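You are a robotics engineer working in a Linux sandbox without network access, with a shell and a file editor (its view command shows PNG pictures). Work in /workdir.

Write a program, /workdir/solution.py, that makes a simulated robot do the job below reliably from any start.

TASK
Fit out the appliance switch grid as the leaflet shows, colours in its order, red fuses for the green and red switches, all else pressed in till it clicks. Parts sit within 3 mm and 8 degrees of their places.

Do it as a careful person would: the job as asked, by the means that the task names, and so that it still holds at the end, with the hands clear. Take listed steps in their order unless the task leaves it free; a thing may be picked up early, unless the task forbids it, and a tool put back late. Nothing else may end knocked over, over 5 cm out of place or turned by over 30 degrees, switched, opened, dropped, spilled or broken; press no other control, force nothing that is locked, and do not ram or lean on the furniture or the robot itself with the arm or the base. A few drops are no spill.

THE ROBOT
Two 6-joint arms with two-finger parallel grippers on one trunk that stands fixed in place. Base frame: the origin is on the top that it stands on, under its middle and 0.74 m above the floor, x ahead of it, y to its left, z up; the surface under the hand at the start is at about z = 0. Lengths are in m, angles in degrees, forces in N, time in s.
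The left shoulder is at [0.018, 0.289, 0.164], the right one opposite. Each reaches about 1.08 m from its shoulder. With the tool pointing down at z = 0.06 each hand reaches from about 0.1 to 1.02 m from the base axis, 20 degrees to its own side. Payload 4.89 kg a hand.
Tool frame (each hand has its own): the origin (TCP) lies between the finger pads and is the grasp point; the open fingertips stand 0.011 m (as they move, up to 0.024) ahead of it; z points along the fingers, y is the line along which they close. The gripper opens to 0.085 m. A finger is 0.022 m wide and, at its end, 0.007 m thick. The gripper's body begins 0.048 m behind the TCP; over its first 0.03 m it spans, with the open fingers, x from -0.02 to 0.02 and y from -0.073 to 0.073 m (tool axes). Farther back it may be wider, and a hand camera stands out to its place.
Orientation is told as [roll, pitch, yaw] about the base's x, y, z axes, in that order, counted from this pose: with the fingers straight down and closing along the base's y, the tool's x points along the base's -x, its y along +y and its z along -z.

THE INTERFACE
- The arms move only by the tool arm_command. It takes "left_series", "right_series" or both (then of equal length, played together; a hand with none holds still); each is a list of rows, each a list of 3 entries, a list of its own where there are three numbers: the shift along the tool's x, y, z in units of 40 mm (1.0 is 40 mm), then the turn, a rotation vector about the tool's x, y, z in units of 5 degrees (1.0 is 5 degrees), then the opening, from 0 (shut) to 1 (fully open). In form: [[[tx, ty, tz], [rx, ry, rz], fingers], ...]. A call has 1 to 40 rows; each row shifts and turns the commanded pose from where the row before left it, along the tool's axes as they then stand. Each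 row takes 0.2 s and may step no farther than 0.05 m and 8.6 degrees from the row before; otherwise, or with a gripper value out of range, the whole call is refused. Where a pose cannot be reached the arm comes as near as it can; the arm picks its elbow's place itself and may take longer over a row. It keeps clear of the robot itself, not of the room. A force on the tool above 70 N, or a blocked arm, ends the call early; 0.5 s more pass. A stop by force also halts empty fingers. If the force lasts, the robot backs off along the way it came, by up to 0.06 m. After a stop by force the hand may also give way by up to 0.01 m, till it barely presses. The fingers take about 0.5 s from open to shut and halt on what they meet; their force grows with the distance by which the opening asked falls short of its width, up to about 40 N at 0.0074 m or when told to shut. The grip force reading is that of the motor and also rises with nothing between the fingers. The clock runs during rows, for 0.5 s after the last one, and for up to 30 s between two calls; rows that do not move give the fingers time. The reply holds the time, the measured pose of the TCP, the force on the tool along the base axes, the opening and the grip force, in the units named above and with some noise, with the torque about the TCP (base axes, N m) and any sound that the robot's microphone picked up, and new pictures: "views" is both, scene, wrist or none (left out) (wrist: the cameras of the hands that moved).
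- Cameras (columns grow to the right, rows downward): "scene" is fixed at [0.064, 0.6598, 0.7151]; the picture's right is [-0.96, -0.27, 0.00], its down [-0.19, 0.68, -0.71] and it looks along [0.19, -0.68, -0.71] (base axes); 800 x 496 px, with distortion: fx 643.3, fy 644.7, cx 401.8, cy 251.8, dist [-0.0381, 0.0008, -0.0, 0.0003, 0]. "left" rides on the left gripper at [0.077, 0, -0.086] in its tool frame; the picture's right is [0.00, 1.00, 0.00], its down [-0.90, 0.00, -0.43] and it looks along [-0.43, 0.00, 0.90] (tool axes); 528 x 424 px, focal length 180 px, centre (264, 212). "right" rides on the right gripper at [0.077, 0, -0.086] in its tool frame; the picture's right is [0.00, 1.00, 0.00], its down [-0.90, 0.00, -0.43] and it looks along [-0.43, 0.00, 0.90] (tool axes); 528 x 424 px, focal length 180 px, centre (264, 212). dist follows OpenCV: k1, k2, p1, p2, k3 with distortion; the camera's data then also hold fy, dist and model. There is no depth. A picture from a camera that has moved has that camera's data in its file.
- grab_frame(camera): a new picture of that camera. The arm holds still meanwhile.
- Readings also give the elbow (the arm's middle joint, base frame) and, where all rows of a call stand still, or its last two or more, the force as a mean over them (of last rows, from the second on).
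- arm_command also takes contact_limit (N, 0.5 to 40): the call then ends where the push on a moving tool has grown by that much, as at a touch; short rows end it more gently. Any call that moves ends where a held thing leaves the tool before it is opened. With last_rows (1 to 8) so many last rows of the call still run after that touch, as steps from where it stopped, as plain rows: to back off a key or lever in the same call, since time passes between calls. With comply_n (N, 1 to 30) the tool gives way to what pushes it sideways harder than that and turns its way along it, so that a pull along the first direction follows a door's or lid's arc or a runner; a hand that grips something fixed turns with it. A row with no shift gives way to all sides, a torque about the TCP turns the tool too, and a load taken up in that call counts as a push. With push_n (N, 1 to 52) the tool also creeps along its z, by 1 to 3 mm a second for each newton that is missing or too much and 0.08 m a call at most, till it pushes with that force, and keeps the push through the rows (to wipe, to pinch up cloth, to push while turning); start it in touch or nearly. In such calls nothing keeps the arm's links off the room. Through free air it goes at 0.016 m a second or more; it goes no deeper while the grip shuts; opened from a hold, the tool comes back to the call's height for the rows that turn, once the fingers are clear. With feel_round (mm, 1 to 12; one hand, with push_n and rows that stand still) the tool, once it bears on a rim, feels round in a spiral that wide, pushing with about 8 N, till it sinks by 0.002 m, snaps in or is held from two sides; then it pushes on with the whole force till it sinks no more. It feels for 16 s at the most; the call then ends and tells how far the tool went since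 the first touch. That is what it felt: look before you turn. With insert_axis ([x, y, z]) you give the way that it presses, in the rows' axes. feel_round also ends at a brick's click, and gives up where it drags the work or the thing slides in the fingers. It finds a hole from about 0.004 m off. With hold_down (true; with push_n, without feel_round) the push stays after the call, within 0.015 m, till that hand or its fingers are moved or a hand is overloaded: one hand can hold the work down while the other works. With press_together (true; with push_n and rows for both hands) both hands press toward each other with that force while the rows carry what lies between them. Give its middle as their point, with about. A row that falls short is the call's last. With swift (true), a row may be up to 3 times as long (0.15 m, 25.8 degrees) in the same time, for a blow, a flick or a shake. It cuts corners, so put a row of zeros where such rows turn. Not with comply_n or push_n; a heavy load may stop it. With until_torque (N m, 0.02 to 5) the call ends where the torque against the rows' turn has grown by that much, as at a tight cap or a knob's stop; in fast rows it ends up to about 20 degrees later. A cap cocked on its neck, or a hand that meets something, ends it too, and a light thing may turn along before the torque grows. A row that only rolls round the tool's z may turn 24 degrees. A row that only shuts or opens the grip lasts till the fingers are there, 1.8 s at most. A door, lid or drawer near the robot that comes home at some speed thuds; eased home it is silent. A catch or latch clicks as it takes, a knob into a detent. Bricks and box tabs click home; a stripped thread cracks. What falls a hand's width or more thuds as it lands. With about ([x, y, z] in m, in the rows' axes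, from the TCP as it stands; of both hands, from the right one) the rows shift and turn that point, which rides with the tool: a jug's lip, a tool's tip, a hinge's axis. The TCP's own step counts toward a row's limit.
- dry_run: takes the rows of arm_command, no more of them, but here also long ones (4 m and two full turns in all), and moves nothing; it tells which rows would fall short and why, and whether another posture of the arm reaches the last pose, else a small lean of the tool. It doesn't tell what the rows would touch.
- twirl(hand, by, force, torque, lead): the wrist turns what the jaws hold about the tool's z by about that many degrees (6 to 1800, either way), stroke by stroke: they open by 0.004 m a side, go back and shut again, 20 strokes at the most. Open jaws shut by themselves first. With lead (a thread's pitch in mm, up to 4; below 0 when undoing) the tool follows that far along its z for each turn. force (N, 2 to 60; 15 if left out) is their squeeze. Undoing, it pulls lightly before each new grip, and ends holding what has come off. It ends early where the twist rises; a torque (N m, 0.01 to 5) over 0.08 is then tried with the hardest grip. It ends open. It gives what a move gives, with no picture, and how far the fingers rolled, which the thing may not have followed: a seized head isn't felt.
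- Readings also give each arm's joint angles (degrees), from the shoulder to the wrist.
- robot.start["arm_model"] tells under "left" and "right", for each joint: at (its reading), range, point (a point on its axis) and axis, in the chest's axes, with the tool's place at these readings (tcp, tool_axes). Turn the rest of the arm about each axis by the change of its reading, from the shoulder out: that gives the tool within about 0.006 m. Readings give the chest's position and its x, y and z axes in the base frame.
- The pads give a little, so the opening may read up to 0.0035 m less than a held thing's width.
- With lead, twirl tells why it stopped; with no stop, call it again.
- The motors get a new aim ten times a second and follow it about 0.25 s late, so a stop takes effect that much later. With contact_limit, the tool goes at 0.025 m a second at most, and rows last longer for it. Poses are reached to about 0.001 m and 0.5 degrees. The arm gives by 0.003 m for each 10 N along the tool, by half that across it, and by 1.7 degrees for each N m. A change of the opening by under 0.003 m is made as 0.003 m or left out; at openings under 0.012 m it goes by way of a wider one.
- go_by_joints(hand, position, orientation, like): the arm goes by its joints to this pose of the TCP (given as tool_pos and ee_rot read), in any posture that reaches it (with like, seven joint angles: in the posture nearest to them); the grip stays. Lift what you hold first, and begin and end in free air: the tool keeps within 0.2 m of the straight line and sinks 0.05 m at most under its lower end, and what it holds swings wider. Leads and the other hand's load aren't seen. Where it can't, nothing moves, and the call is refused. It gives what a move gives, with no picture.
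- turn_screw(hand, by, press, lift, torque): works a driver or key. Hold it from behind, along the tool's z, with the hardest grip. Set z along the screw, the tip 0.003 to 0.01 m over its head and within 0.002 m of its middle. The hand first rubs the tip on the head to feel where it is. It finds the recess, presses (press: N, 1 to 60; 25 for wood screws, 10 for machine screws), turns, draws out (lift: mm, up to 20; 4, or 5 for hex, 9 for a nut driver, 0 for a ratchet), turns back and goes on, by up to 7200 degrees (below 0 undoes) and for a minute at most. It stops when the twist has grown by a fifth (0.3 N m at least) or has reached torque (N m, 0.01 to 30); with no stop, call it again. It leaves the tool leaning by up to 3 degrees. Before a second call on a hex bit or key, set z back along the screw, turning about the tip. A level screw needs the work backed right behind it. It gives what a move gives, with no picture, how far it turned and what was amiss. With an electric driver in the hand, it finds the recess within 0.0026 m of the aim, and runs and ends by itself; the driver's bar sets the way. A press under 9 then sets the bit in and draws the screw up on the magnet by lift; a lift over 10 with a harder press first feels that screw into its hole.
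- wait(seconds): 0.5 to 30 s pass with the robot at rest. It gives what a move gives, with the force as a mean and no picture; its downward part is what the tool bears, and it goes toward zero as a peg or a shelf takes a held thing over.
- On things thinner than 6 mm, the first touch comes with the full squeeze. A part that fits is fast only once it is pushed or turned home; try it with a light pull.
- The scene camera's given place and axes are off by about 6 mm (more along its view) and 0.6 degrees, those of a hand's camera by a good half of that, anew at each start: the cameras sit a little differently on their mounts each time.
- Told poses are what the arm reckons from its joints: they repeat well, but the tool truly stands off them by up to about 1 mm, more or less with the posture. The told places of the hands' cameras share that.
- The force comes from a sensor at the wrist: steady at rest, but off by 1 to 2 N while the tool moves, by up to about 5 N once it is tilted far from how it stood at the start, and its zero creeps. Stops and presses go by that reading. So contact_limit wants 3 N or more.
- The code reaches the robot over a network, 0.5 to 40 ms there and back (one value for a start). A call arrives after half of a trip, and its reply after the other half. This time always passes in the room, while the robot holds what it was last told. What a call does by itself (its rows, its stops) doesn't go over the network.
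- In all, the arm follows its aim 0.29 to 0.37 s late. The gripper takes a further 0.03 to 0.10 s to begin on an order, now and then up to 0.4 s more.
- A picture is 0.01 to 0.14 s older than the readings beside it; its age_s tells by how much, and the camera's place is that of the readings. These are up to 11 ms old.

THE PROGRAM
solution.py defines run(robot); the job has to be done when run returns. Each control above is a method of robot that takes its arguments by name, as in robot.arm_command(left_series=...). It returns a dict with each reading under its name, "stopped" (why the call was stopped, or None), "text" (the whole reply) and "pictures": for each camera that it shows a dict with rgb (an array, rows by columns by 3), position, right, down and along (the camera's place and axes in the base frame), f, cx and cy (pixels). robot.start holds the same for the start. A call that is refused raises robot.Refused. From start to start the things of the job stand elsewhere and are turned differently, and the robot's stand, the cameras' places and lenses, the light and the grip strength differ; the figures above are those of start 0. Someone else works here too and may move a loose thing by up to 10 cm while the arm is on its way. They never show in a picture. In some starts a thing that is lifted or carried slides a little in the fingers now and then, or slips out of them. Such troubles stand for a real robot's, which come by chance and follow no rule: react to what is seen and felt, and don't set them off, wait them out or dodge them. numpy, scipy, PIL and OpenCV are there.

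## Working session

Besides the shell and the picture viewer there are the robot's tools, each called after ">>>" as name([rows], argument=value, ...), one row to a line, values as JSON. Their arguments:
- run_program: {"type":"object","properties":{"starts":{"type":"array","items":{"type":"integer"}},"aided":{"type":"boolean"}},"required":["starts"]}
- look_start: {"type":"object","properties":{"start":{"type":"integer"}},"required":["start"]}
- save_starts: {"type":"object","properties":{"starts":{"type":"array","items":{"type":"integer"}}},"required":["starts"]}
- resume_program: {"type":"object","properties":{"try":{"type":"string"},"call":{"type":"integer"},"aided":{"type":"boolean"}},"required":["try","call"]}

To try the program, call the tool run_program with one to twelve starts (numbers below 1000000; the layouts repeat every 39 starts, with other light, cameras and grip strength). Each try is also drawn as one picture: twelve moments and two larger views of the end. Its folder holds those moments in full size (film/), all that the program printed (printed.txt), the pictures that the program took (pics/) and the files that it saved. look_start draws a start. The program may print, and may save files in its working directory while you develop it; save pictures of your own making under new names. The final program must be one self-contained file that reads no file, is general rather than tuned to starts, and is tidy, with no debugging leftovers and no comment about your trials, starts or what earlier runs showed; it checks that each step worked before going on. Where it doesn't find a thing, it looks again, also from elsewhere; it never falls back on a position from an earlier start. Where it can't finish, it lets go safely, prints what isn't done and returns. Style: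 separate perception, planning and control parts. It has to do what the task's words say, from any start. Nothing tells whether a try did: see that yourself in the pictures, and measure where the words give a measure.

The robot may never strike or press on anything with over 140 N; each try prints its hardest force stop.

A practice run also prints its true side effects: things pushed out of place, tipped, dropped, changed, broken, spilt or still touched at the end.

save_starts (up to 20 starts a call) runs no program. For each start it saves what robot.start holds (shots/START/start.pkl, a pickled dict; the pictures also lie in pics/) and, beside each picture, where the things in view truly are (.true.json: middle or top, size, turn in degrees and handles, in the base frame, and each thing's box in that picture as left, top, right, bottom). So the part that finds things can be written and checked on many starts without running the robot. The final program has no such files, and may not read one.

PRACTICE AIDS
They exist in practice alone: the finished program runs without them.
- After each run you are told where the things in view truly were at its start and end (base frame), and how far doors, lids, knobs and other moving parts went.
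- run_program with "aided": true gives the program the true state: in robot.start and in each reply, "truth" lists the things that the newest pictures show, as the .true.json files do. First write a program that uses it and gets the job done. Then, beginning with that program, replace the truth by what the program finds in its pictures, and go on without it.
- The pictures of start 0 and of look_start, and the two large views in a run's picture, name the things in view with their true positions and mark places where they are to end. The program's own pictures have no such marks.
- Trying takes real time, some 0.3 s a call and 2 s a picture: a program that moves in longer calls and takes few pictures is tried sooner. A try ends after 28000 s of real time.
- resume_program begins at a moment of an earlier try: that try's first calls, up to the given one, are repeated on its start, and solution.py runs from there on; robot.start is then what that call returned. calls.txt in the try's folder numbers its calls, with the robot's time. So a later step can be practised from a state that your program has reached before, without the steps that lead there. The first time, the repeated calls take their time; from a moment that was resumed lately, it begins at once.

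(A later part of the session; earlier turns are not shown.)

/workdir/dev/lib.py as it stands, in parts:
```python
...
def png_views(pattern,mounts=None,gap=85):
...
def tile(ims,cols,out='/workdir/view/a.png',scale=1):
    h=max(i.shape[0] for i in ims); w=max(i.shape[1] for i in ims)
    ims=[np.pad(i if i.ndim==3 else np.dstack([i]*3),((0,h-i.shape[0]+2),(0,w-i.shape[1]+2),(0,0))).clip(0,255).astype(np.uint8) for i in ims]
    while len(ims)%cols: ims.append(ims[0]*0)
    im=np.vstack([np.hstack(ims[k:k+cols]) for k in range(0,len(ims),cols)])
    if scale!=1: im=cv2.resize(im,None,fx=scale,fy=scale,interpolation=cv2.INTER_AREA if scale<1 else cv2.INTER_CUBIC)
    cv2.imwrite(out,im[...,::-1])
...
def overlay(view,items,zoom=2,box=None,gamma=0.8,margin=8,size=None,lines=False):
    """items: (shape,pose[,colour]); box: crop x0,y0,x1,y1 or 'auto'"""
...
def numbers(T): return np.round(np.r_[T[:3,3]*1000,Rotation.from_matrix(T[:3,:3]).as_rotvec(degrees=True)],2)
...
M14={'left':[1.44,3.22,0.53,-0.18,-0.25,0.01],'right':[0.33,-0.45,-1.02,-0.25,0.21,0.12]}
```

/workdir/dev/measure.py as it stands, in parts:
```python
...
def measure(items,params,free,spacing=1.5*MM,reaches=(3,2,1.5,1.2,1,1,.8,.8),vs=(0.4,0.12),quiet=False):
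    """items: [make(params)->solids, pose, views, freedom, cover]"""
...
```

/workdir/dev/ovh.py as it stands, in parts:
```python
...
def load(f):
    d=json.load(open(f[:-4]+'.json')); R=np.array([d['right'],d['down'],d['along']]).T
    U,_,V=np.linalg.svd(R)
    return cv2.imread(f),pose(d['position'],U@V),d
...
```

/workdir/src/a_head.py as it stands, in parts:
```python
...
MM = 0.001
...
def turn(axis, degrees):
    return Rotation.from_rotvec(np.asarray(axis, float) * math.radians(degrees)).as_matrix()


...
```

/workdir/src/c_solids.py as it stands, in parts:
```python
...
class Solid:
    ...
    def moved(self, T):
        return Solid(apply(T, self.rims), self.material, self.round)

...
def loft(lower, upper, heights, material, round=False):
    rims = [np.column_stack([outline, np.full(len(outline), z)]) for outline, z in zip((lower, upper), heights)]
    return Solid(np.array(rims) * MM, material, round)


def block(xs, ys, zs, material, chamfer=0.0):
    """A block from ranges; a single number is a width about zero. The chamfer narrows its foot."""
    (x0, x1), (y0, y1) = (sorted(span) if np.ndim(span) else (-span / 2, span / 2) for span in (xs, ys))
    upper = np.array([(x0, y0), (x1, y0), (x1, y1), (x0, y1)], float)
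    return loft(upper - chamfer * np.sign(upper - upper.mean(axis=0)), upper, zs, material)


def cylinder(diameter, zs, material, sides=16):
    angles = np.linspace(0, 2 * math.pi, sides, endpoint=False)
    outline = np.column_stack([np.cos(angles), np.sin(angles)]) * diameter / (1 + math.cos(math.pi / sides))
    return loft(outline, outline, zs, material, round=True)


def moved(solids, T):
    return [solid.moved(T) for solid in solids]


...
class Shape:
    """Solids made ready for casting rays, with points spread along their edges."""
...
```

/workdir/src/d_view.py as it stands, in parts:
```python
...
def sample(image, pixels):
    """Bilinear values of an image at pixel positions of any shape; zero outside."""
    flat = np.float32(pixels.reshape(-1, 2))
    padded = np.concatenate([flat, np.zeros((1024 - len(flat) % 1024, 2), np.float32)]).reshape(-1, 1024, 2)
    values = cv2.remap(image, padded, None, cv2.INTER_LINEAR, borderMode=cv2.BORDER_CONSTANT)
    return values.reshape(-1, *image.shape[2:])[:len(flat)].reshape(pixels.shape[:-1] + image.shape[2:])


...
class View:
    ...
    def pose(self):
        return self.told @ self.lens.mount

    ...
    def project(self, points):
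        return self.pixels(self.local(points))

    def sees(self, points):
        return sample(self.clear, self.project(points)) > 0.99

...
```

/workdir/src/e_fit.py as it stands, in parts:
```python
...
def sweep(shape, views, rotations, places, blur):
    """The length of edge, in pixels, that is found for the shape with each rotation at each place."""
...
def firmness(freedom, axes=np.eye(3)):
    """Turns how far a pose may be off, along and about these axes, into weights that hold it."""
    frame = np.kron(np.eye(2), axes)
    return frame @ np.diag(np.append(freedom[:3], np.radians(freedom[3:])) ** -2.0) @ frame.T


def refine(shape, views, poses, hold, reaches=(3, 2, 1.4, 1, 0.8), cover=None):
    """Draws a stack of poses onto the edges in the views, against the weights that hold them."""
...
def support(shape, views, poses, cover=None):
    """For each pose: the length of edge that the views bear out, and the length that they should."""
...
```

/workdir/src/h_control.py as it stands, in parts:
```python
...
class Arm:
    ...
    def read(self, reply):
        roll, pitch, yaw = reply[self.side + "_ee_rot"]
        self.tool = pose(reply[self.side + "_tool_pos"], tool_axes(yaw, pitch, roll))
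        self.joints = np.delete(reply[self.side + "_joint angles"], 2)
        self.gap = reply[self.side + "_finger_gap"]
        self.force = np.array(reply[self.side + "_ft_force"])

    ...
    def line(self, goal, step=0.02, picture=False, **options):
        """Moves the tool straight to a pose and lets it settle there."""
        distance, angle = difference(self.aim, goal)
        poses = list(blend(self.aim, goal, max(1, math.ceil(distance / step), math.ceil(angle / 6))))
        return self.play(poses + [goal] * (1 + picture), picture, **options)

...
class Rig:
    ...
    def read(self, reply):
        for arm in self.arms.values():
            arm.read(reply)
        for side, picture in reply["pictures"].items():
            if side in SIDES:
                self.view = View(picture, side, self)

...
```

View /workdir/view/a.png

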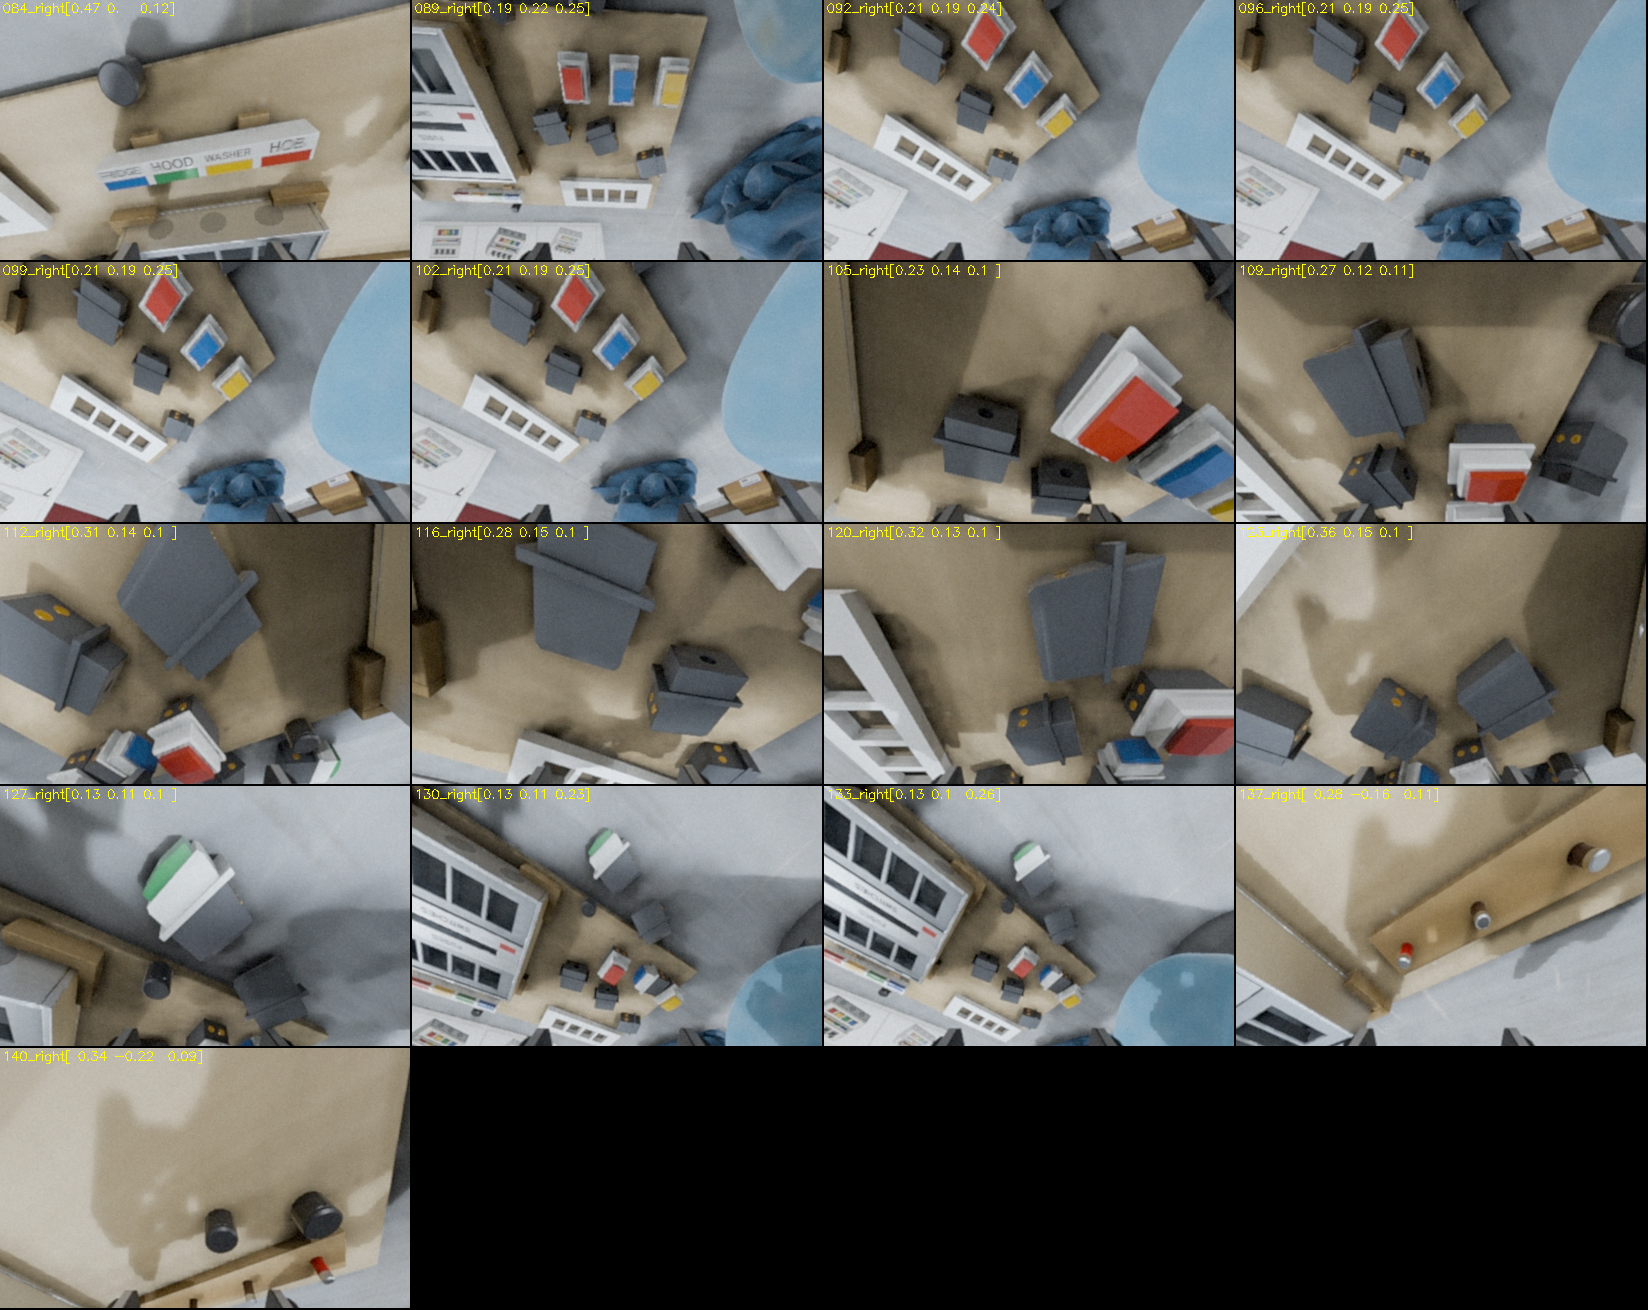

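```bash
cd /workdir; cat > dev/m2.py <<'E'
exec(open('/workdir/dev/measure.py').read())
def crop(f,c,r=45,z=4):
    i=cv2.imread(f)[...,::-1]; i=np.pad(i,((r,r),(r,r),(0,0)))[c[1]:c[1]+2*r,c[0]:c[0]+2*r]
    return cv2.resize(np.uint8(255*(i/255)**.7),(400,400),interpolation=cv2.INTER_CUBIC)
a='runs/009_start14/pics/'; b='runs/004_start0/pics/'
tile([crop(a+'127_right.png',(255,110),70),crop(a+'105_right.png',(365,135),75),crop(a+'109_right.png',(315,205),55),crop(a+'039_left.png',(440,190)),
 crop(b+'018_left.png',(155,80)),crop(b+'018_left.png',(240,170)),crop(b+'017_left.png',(178,45)),crop(b+'022_left.png',(60,170)),
 crop(b+'026_right.png',(370,80)),crop(b+'017_left.png',(365,40)),crop(b+'018_left.png',(332,170)),crop(a+'010_left.png',(415,215))],4)
E
python dev/m2.py; ls runs/005*/pics/*.png | wc -l; ls runs/011*/pics/*.png | xargs -n1 basename | tr '\n' ' '
```

```text
34
000_left.png 000_right.png 000_scene.png 007_right.png 009_right.png 012_right.png 018_right.png 022_right.png 024_right.png 027_right.png 032_right.png 037_right.png 040_right.png 044_right.png 063_right.png 068_right.png 070_right.png 074_right.png 082_right.png 087_right.png 089_right.png 093_right.png 107_right.png 112_right.png 114_right.png 118_right.png 140_right.png 145_right.png 147_right.png 150_right.png 172_right.png 175_right.png 176_right.png 
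```

View /workdir/view/a.png

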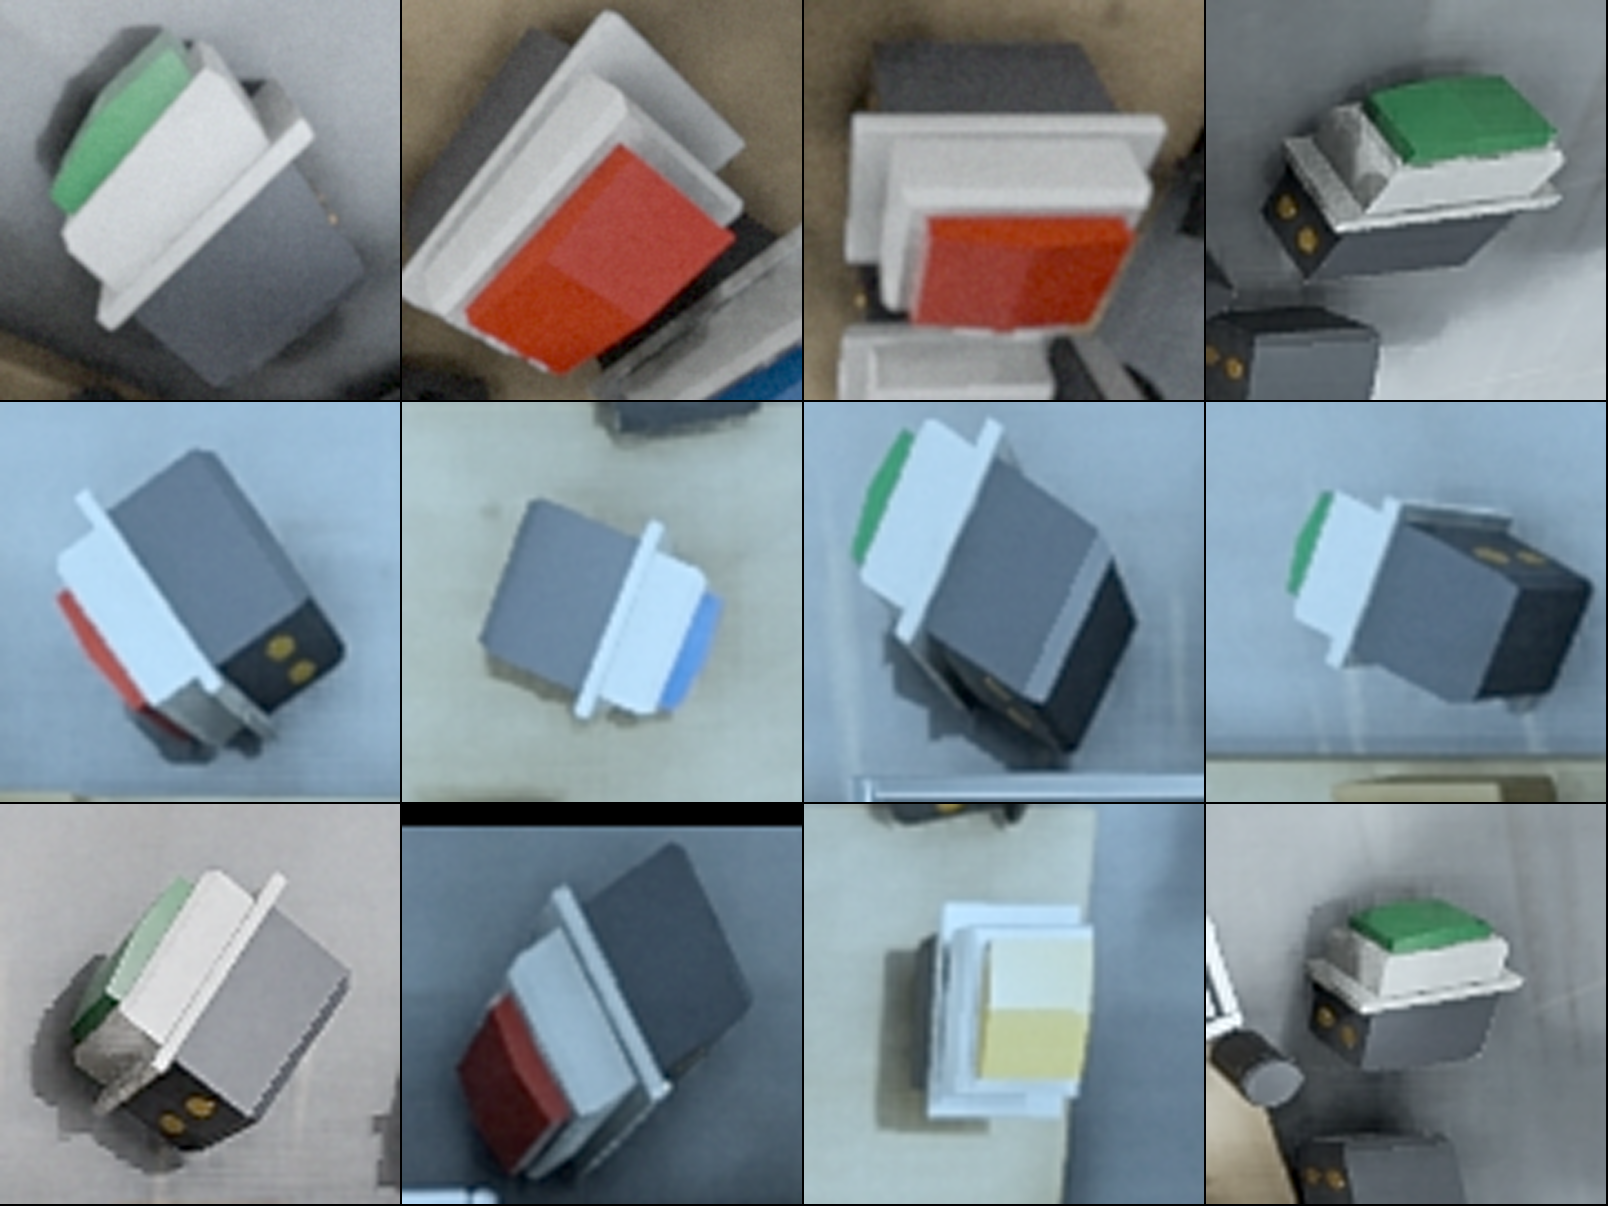

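```bash
cd /workdir; cat > dev/m2.py <<'E'
exec(open('/workdir/dev/measure.py').read())
from types import SimpleNamespace as NS
P=dict(bl=32,bw=23.5,ch=3,cw=1.5,f0=23,f1=25.5,fl=40,fw=26,hl=30,hw=22,hh=38,hole=7.5,sh=39.5,sc=1.5,rl=24,rw=16,r0=42,r1=44,dz=10,dy=5,dd=5)
def mod(p,switch,col=RED):
    p=NS(**p); m=WHITE if switch else DARK
    S=[block(p.bl,p.bw,(0,p.ch),DARK,p.cw),block(p.bl,p.bw,(p.ch,p.f0),DARK),block(p.fl,p.fw,(p.f0,p.f1),m),block(p.hl,p.hw,(p.f1,p.sh if switch else p.hh),m)]
    if switch:
        o=np.array([(-p.rl/2,p.sh),(p.rl/2,p.sh),(p.rl/2,p.r0),(0,p.r1),(-p.rl/2,p.r0)])
        S+=[loft(o,o,(-p.rw/2,p.rw/2),col).moved(pose(rotation=turn(X,90)))]
    else: S+=[cylinder(p.hole,(p.hh,p.hh+.1),BROWN,10)]
    S+=[cylinder(p.dd,(-p.bl/2-.2,p.bl/2+.2),BRASS,8).moved(pose((0,s*p.dy*MM,p.dz*MM),turn(Y,90))) for s in(-1,1)]
    return moved(S,pose((0,0,-(22 if switch else 19)*MM)))
def near_views(V,c,rmax=0.16):
    return [v for v in V if np.linalg.norm(v.eye-c)<rmax and v.sees(np.array([c]))[0]]
def find(solids,V,c,rots):
    sh=Shape(solids,4*MM); g=np.arange(-2,3)*1.5*MM; pl=np.array([(x,y,0) for x in g for y in g])+c
    sc=sweep(sh,V,rots,pl,1.5); top=np.argsort(-sc.max(1))[:12]
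    T=refine(sh,V,np.array([pose(pl[sc[k].argmax()],rots[k]) for k in top]),firmness(FREE)); f,d=support(sh,V,T); k=(f-.3*d).argmax()
    print(c,len(V),np.round(f/d,2),numbers(T[k])); return T[k]
if __name__=='__main__':
    V=[v for v in png_views('runs/009_start14/pics/*.png',M14) if int(v.name[:3])>0]
    items=[]
    for t in truths.load(14):
        if t['name'].endswith('switch') or t['name']=='fuse holder':
            sw=t['name'].endswith('switch'); c=np.array(t['centre']); VV=near_views(V,c)
            if len(VV)<2 or t['tilt']==55: continue
            rots=[turn(Z,a)@turn(X,t['tilt']) for a in range(0,360,10)]
            mk=(lambda p:mod(p,1)) if sw else (lambda p:mod(p,0))
            items.append([mk,find(mk(P),VV,c,rots),VV,FREE])
    P2=measure(items,P,[k for k in P if k not in('fl','fw','sc')])
    ims=[]
    for it in items:
        for v in sorted(it[2],key=lambda v:np.linalg.norm(v.eye-it[1][:3,3]))[:2]: ims.append(overlay(v,[(Shape(it[0](P2),1.2*MM),it[1])],box='auto',size=390,gamma=.7))
    tile(ims,4)
E
time python dev/m2.py
```

```text
[0.245 0.227 0.034] 4 [0.31 0.31 0.28 0.28 0.27 0.28 0.22 0.22 0.2  0.2  0.2  0.2 ] [ 245.17  228.32   33.88   -0.59    4.22 -179.54]
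[0.297 0.146 0.024] 6 [0.49 0.41 0.23 0.21 0.19 0.17 0.18 0.16 0.16 0.16 0.15 0.16] [296.95 146.34  23.95  75.04 -60.34 -59.93]
[0.309 0.206 0.024] 6 [0.5  0.35 0.29 0.25 0.26 0.27 0.24 0.23 0.26 0.23 0.22 0.19] [308.8  206.51  23.72  75.65 -52.55 -56.14]
[0.245 0.181 0.034] 6 [0.51 0.51 0.48 0.48 0.36 0.37 0.25 0.25 0.28 0.28 0.23 0.23] [245.34 181.52  33.98   0.08   0.34 179.7 ]
rms 0.456 bl=32.07(0.06) bw=23.11(0.11) ch=2.89(0.07) cw=1.60(0.08) f0=24.21(0.07) f1=26.84(0.07) hl=29.94(0.07) hw=21.41(0.11) hh=38.01(0.08) hole=7.76(0.20) sh=38.30(0.11) rl=23.90(0.09) rw=17.38(0.11) r0=42.20(0.12) r1=43.60(0.13) dz=11.07(0.11) dy=5.00(0.10) dd=5.56(0.15)
   [ 245.26  227.79   33.68   -0.04    1.38 -179.77]
   [297.31 146.5   23.82  72.22 -57.58 -61.34]
   [308.96 206.52  23.69  75.3  -51.58 -55.07]
   [ 245.3   181.45   33.4    -0.22   -0.2  -179.98]
  view corr rms [0.16 0.12 0.37 0.08 0.06 0.06]
real	0m5.915s
user	0m5.717s
sys	0m0.138s
```

View /workdir/view/a.png

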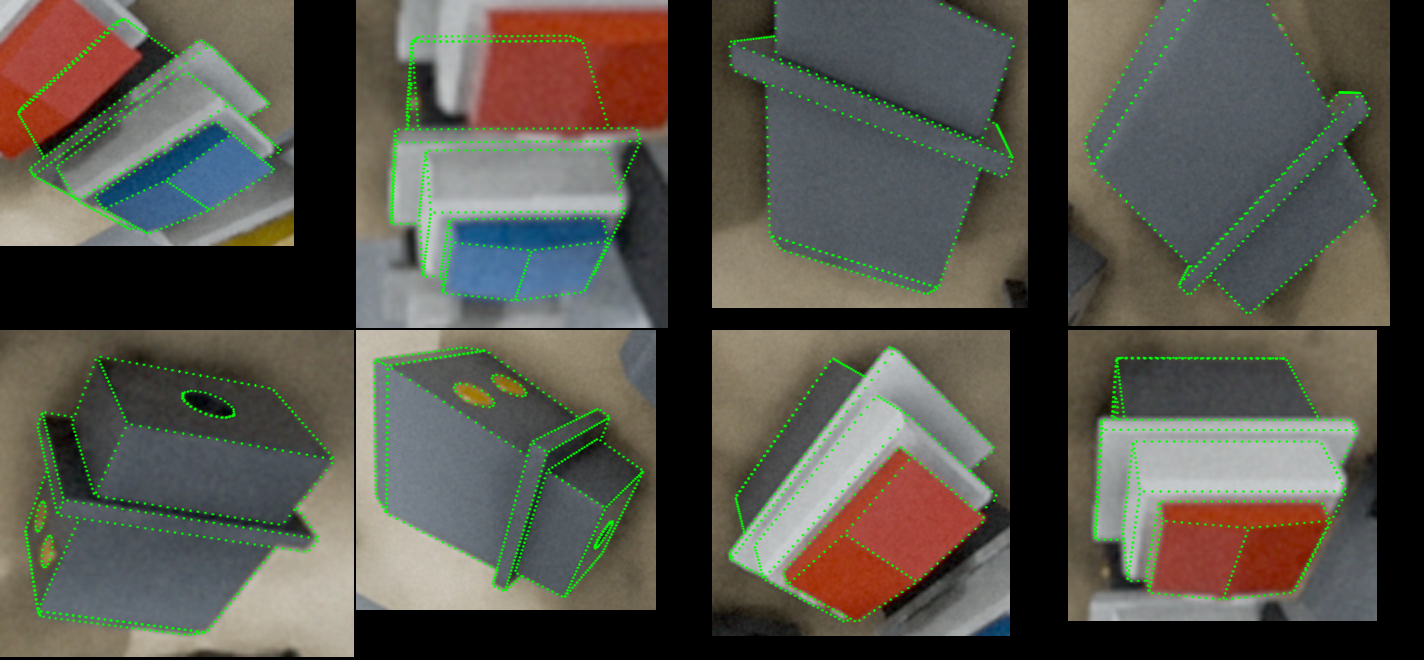

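```bash
cd /workdir; cat > dev/m3.py <<'E'
exec(open('/workdir/dev/measure.py').read())
from types import SimpleNamespace as NS
def near_views(V,c,rmax=0.16):
    return [v for v in V if np.linalg.norm(v.eye-c)<rmax and v.sees(np.array([c]))[0]]
def plate(p):
    p=NS(**p); e=[-p.L/2]+[28*(k-1.5)+d*p.ww/2 for k in range(4) for d in(-1,1)]+[p.L/2]
    return [block(p.W,(a,b),(-5,5),WHITE) for a,b in zip(e[::2],e[1::2])]+[block((s*p.wl/2,s*p.W/2),p.L,(-5,5),WHITE) for s in(-1,1)]
def strip(p):
    p=NS(**p); S=[block(p.w,p.L,(p.b,13),WHITE),block(p.tw,p.tl,(-11,p.b),WHITE),block(p.tw,p.tl,(-13,-11),WHITE,1)]
    for k,c in enumerate((BLUE,GREEN,YELLOW,RED)):
        y=28*(1.5-k); S+=[block((p.c0,p.c1),(y-p.cl/2,y+p.cl/2),(13,13.1),c),block((-p.w/2-.1,-p.w/2),(y-p.cl/2,y+p.cl/2),(p.z0,p.z1),c)]
    return S
def cap(p): return [cylinder(p['d'],(-9,p['h']),DARK)]
def fuse(p): return [cylinder(p['fd'],(-p['e'],p['e']),RED,12),cylinder(p['ed'],(p['e'],p['ft']),METAL,12)]
def furniture(p):
    p=NS(**p); S=[block((p.near,p.far),p.bw,(0,12),WOOD),block((p.k0,p.k1),(p.k2,p.k3),(12,p.kz),WOOD),block(156,146,(12,52),METAL)]
    for a in(-1,1):
        for b in(-1,1):
            S+=[block((a*p.ax0,a*p.ax1),(b*p.ay0,b*p.ay1),(12,p.az),WOOD),block((a*p.bx0,a*p.bx1),(b*p.by0,b*p.by1),(12,p.az),WOOD)]
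            S+=[block((130+a*p.cx0,130+a*p.cx1),(b*p.cy0,b*p.cy1),(12,p.cz),WOOD)]
    return S
V=[v for v in png_views('runs/009_start14/pics/*.png',M14) if int(v.name[:3])>0]
ims=[]
def go(mk,P,cs,r,n=2,fr=LEVEL,V=V,R=None,**k):
    items=[[mk,pose(c,R),near_views(V,np.array(c),r),fr] for c in cs]
    P2=measure(items,P,list(P),**k)
    for it in items[:2]:
        for v in sorted(it[2],key=lambda v:np.linalg.norm(v.eye-it[1][:3,3]))[:n]: ims.append(overlay(v,[(Shape(it[0](P2),1.5*MM),it[1])],box='auto',size=520,gamma=.7))
if __name__=='__main__':
  go(plate,dict(L=146,W=58,ww=23,wl=31),[(.41,.21,.024),(.41,-.19,.024)],.24,1)
  go(strip,dict(L=112,w=14,b=1,tw=8,tl=90,c0=-6.5,c1=0,cl=24,z0=7,z1=12.5),[(.42,.01,.025)],.18,3)
  go(cap,dict(d=16,h=9),[(.286,-.202,.021),(.458,.037,.021),(.203,.123,.021),(.272,-.244,.021)],.16,1)
  go(fuse,dict(fd=6,ed=6.3,e=7,ft=12.5),[(.24,-.115-.042*k,.0245) for k in range(4)],.16,1)
  tile(ims,3)
E
time python dev/m3.py
```

```text
rms 0.246 L=146.07(0.16) W=58.44(0.15) ww=22.99(0.06) wl=30.99(0.08)
   [409.91 209.9   24.37   0.08   0.08  -0.05]
   [ 410. -190.   24.    0.    0.    0.]
  view corr rms [0.23 0.32 0.37 0.02 0.04 0.04]
rms 0.453 L=110.68(0.18) w=13.72(0.05) b=4.29(0.10) tw=8.23(0.09) tl=92.27(0.60) c0=-6.33(0.03) c1=-0.51(0.03) cl=23.93(0.05) z0=4.36(0.10) z1=11.90(0.08)
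   [420.38   9.68  25.26  -0.07  -0.99   0.01]
  view corr rms [0.36 0.24 0.45 0.07 0.21 0.06]
rms 0.471 d=15.67(0.08) h=7.71(0.15)
   [ 286.46 -201.89   20.84    0.02    0.03    3.74]
   [458.06  36.85  21.25   0.03  -0.06   2.17]
   [203.47 122.93  21.09   0.03   0.01   5.6 ]
   [ 272.46 -243.94   21.14    0.02    0.03   -5.61]
  view corr rms [0.2  0.08 0.26 0.02 0.04 0.02]
rms 0.407 fd=6.38(0.16) ed=6.40(0.14) e=5.53(0.14) ft=9.95(0.22)
   [ 239.32 -113.41   24.5     0.01   -0.     -0.17]
   [ 239.45 -156.25   24.66   -0.01   -0.      8.19]
   [ 239.36 -199.18   24.74    0.02   -0.01    3.21]
   [ 239.06 -241.97   24.48    0.      0.01   -5.97]
  view corr rms [0.41 0.36 0.47 0.07 0.11 0.03]
real	0m2.820s
user	0m2.698s
sys	0m0.092s
```

View /workdir/view/a.png

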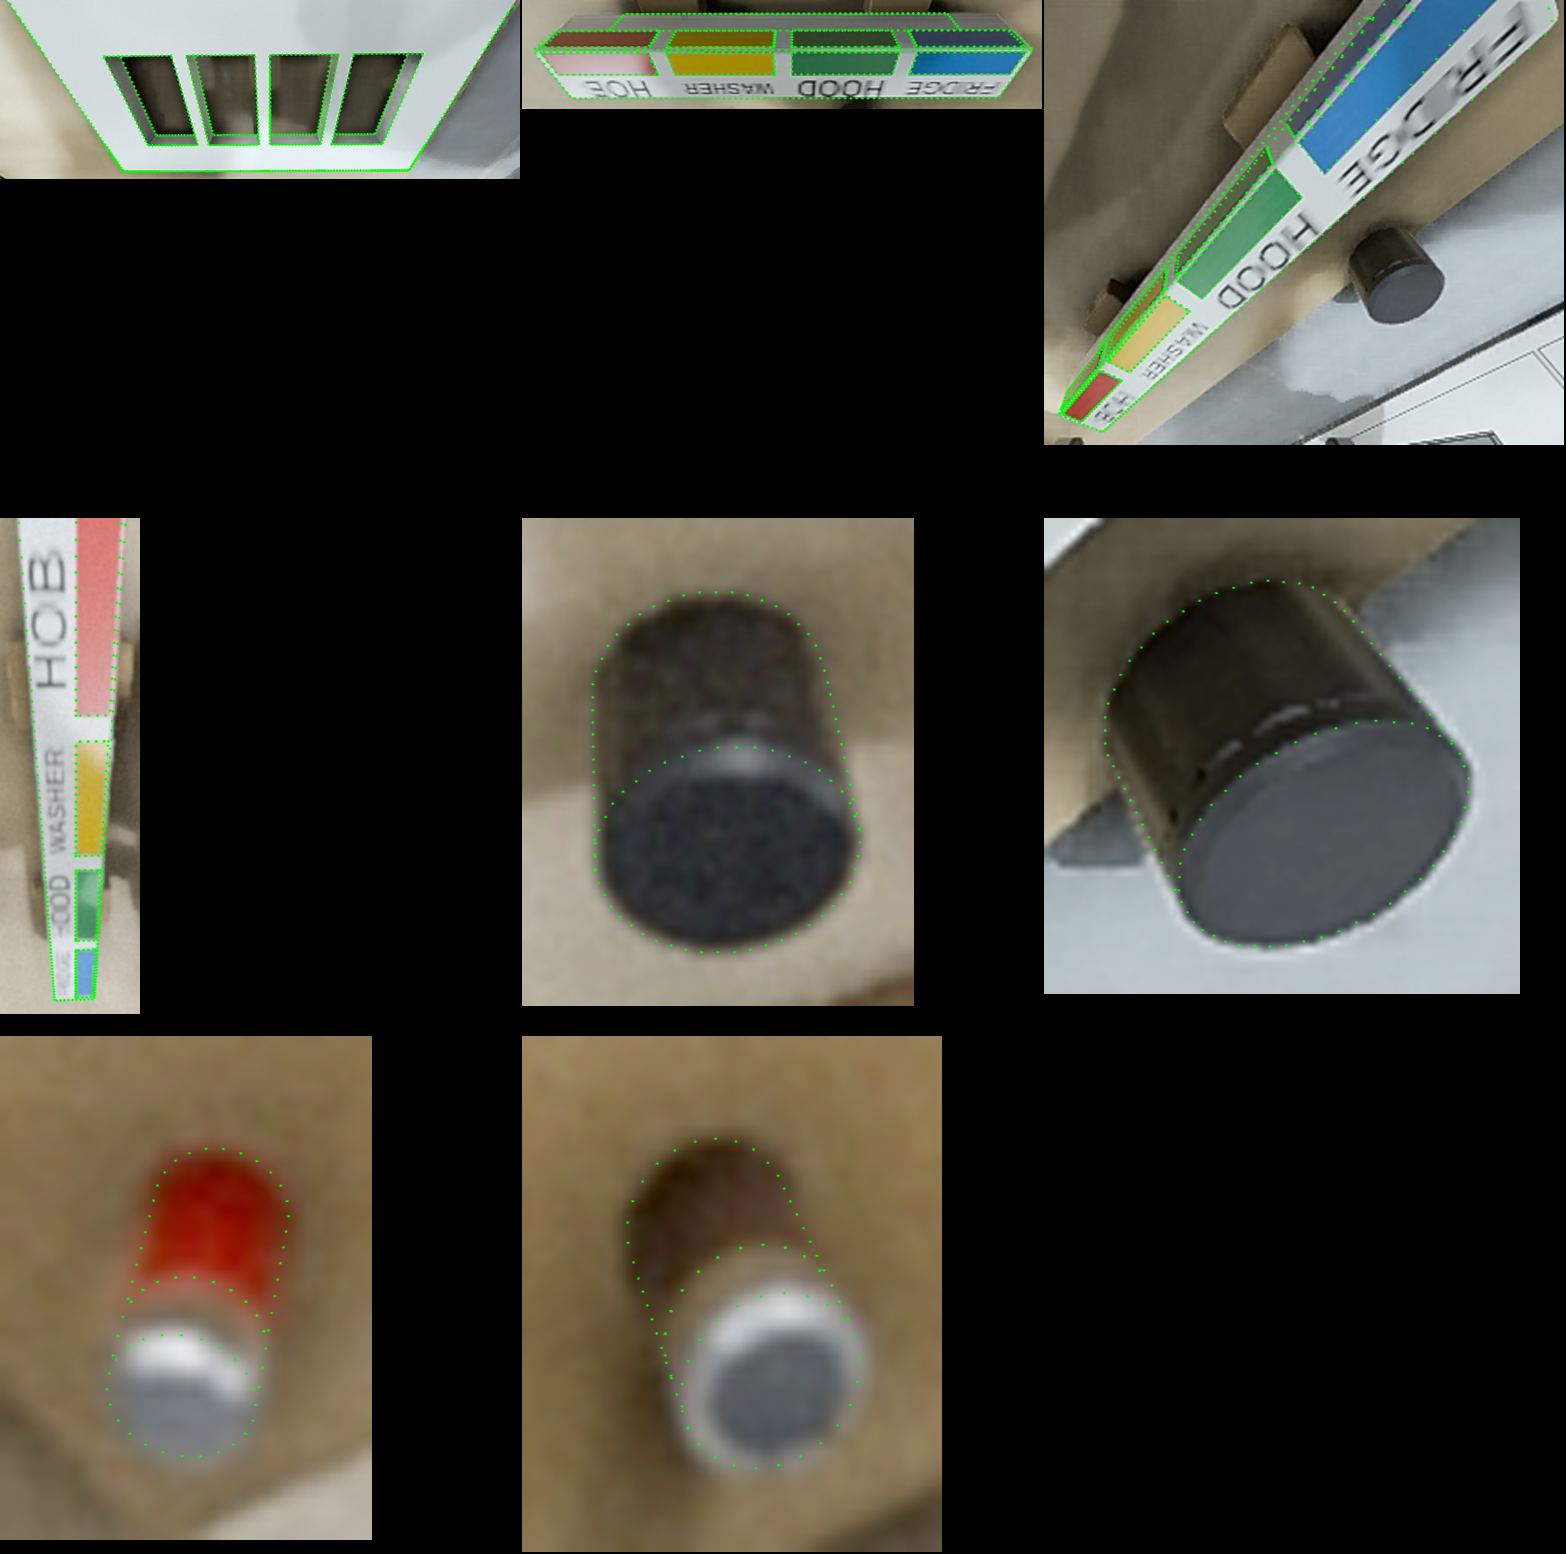

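```bash
cd /workdir; cat > dev/m4.py <<'E'
exec(open('/workdir/dev/measure.py').read())
V=[v for v in png_views('runs/009_start14/pics/*.png',M14) if int(v.name[:3])>0]
def ortho(v,z,xr,yr,s=0.35,o=(0.29,0.01)):
    xs=np.arange(xr[1],xr[0],-s); ys=np.arange(yr[1],yr[0],-s)
    P=np.dstack([*np.meshgrid(xs*MM+o[0],ys*MM+o[1],indexing='ij'),np.full((len(xs),len(ys)),z*MM)])
    im=np.uint8(255*(sample(np.float32(v.rgb),v.project(P))/255)**.7).copy()
    for x in range(-300,300,20):
        r=int((xr[1]-x)/s); cv2.line(im,(0,r),(12,r),(255,0,0),1); cv2.putText(im,str(x),(12,r+4),0,.35,(255,0,0),1)
        c=int((yr[1]-x)/s); cv2.line(im,(c,0),(c,12),(255,0,0),1); cv2.putText(im,str(x),(c-12,24),0,.35,(255,0,0),1)
    return im
D={v.name[:3]:v for v in V}
tile([ortho(D['016'],20,(-100,180),(-290,290),.38),ortho(D['018'],20,(-100,180),(-290,290),.38)],1)
E
python dev/m4.py
```

```text
(no output)
```

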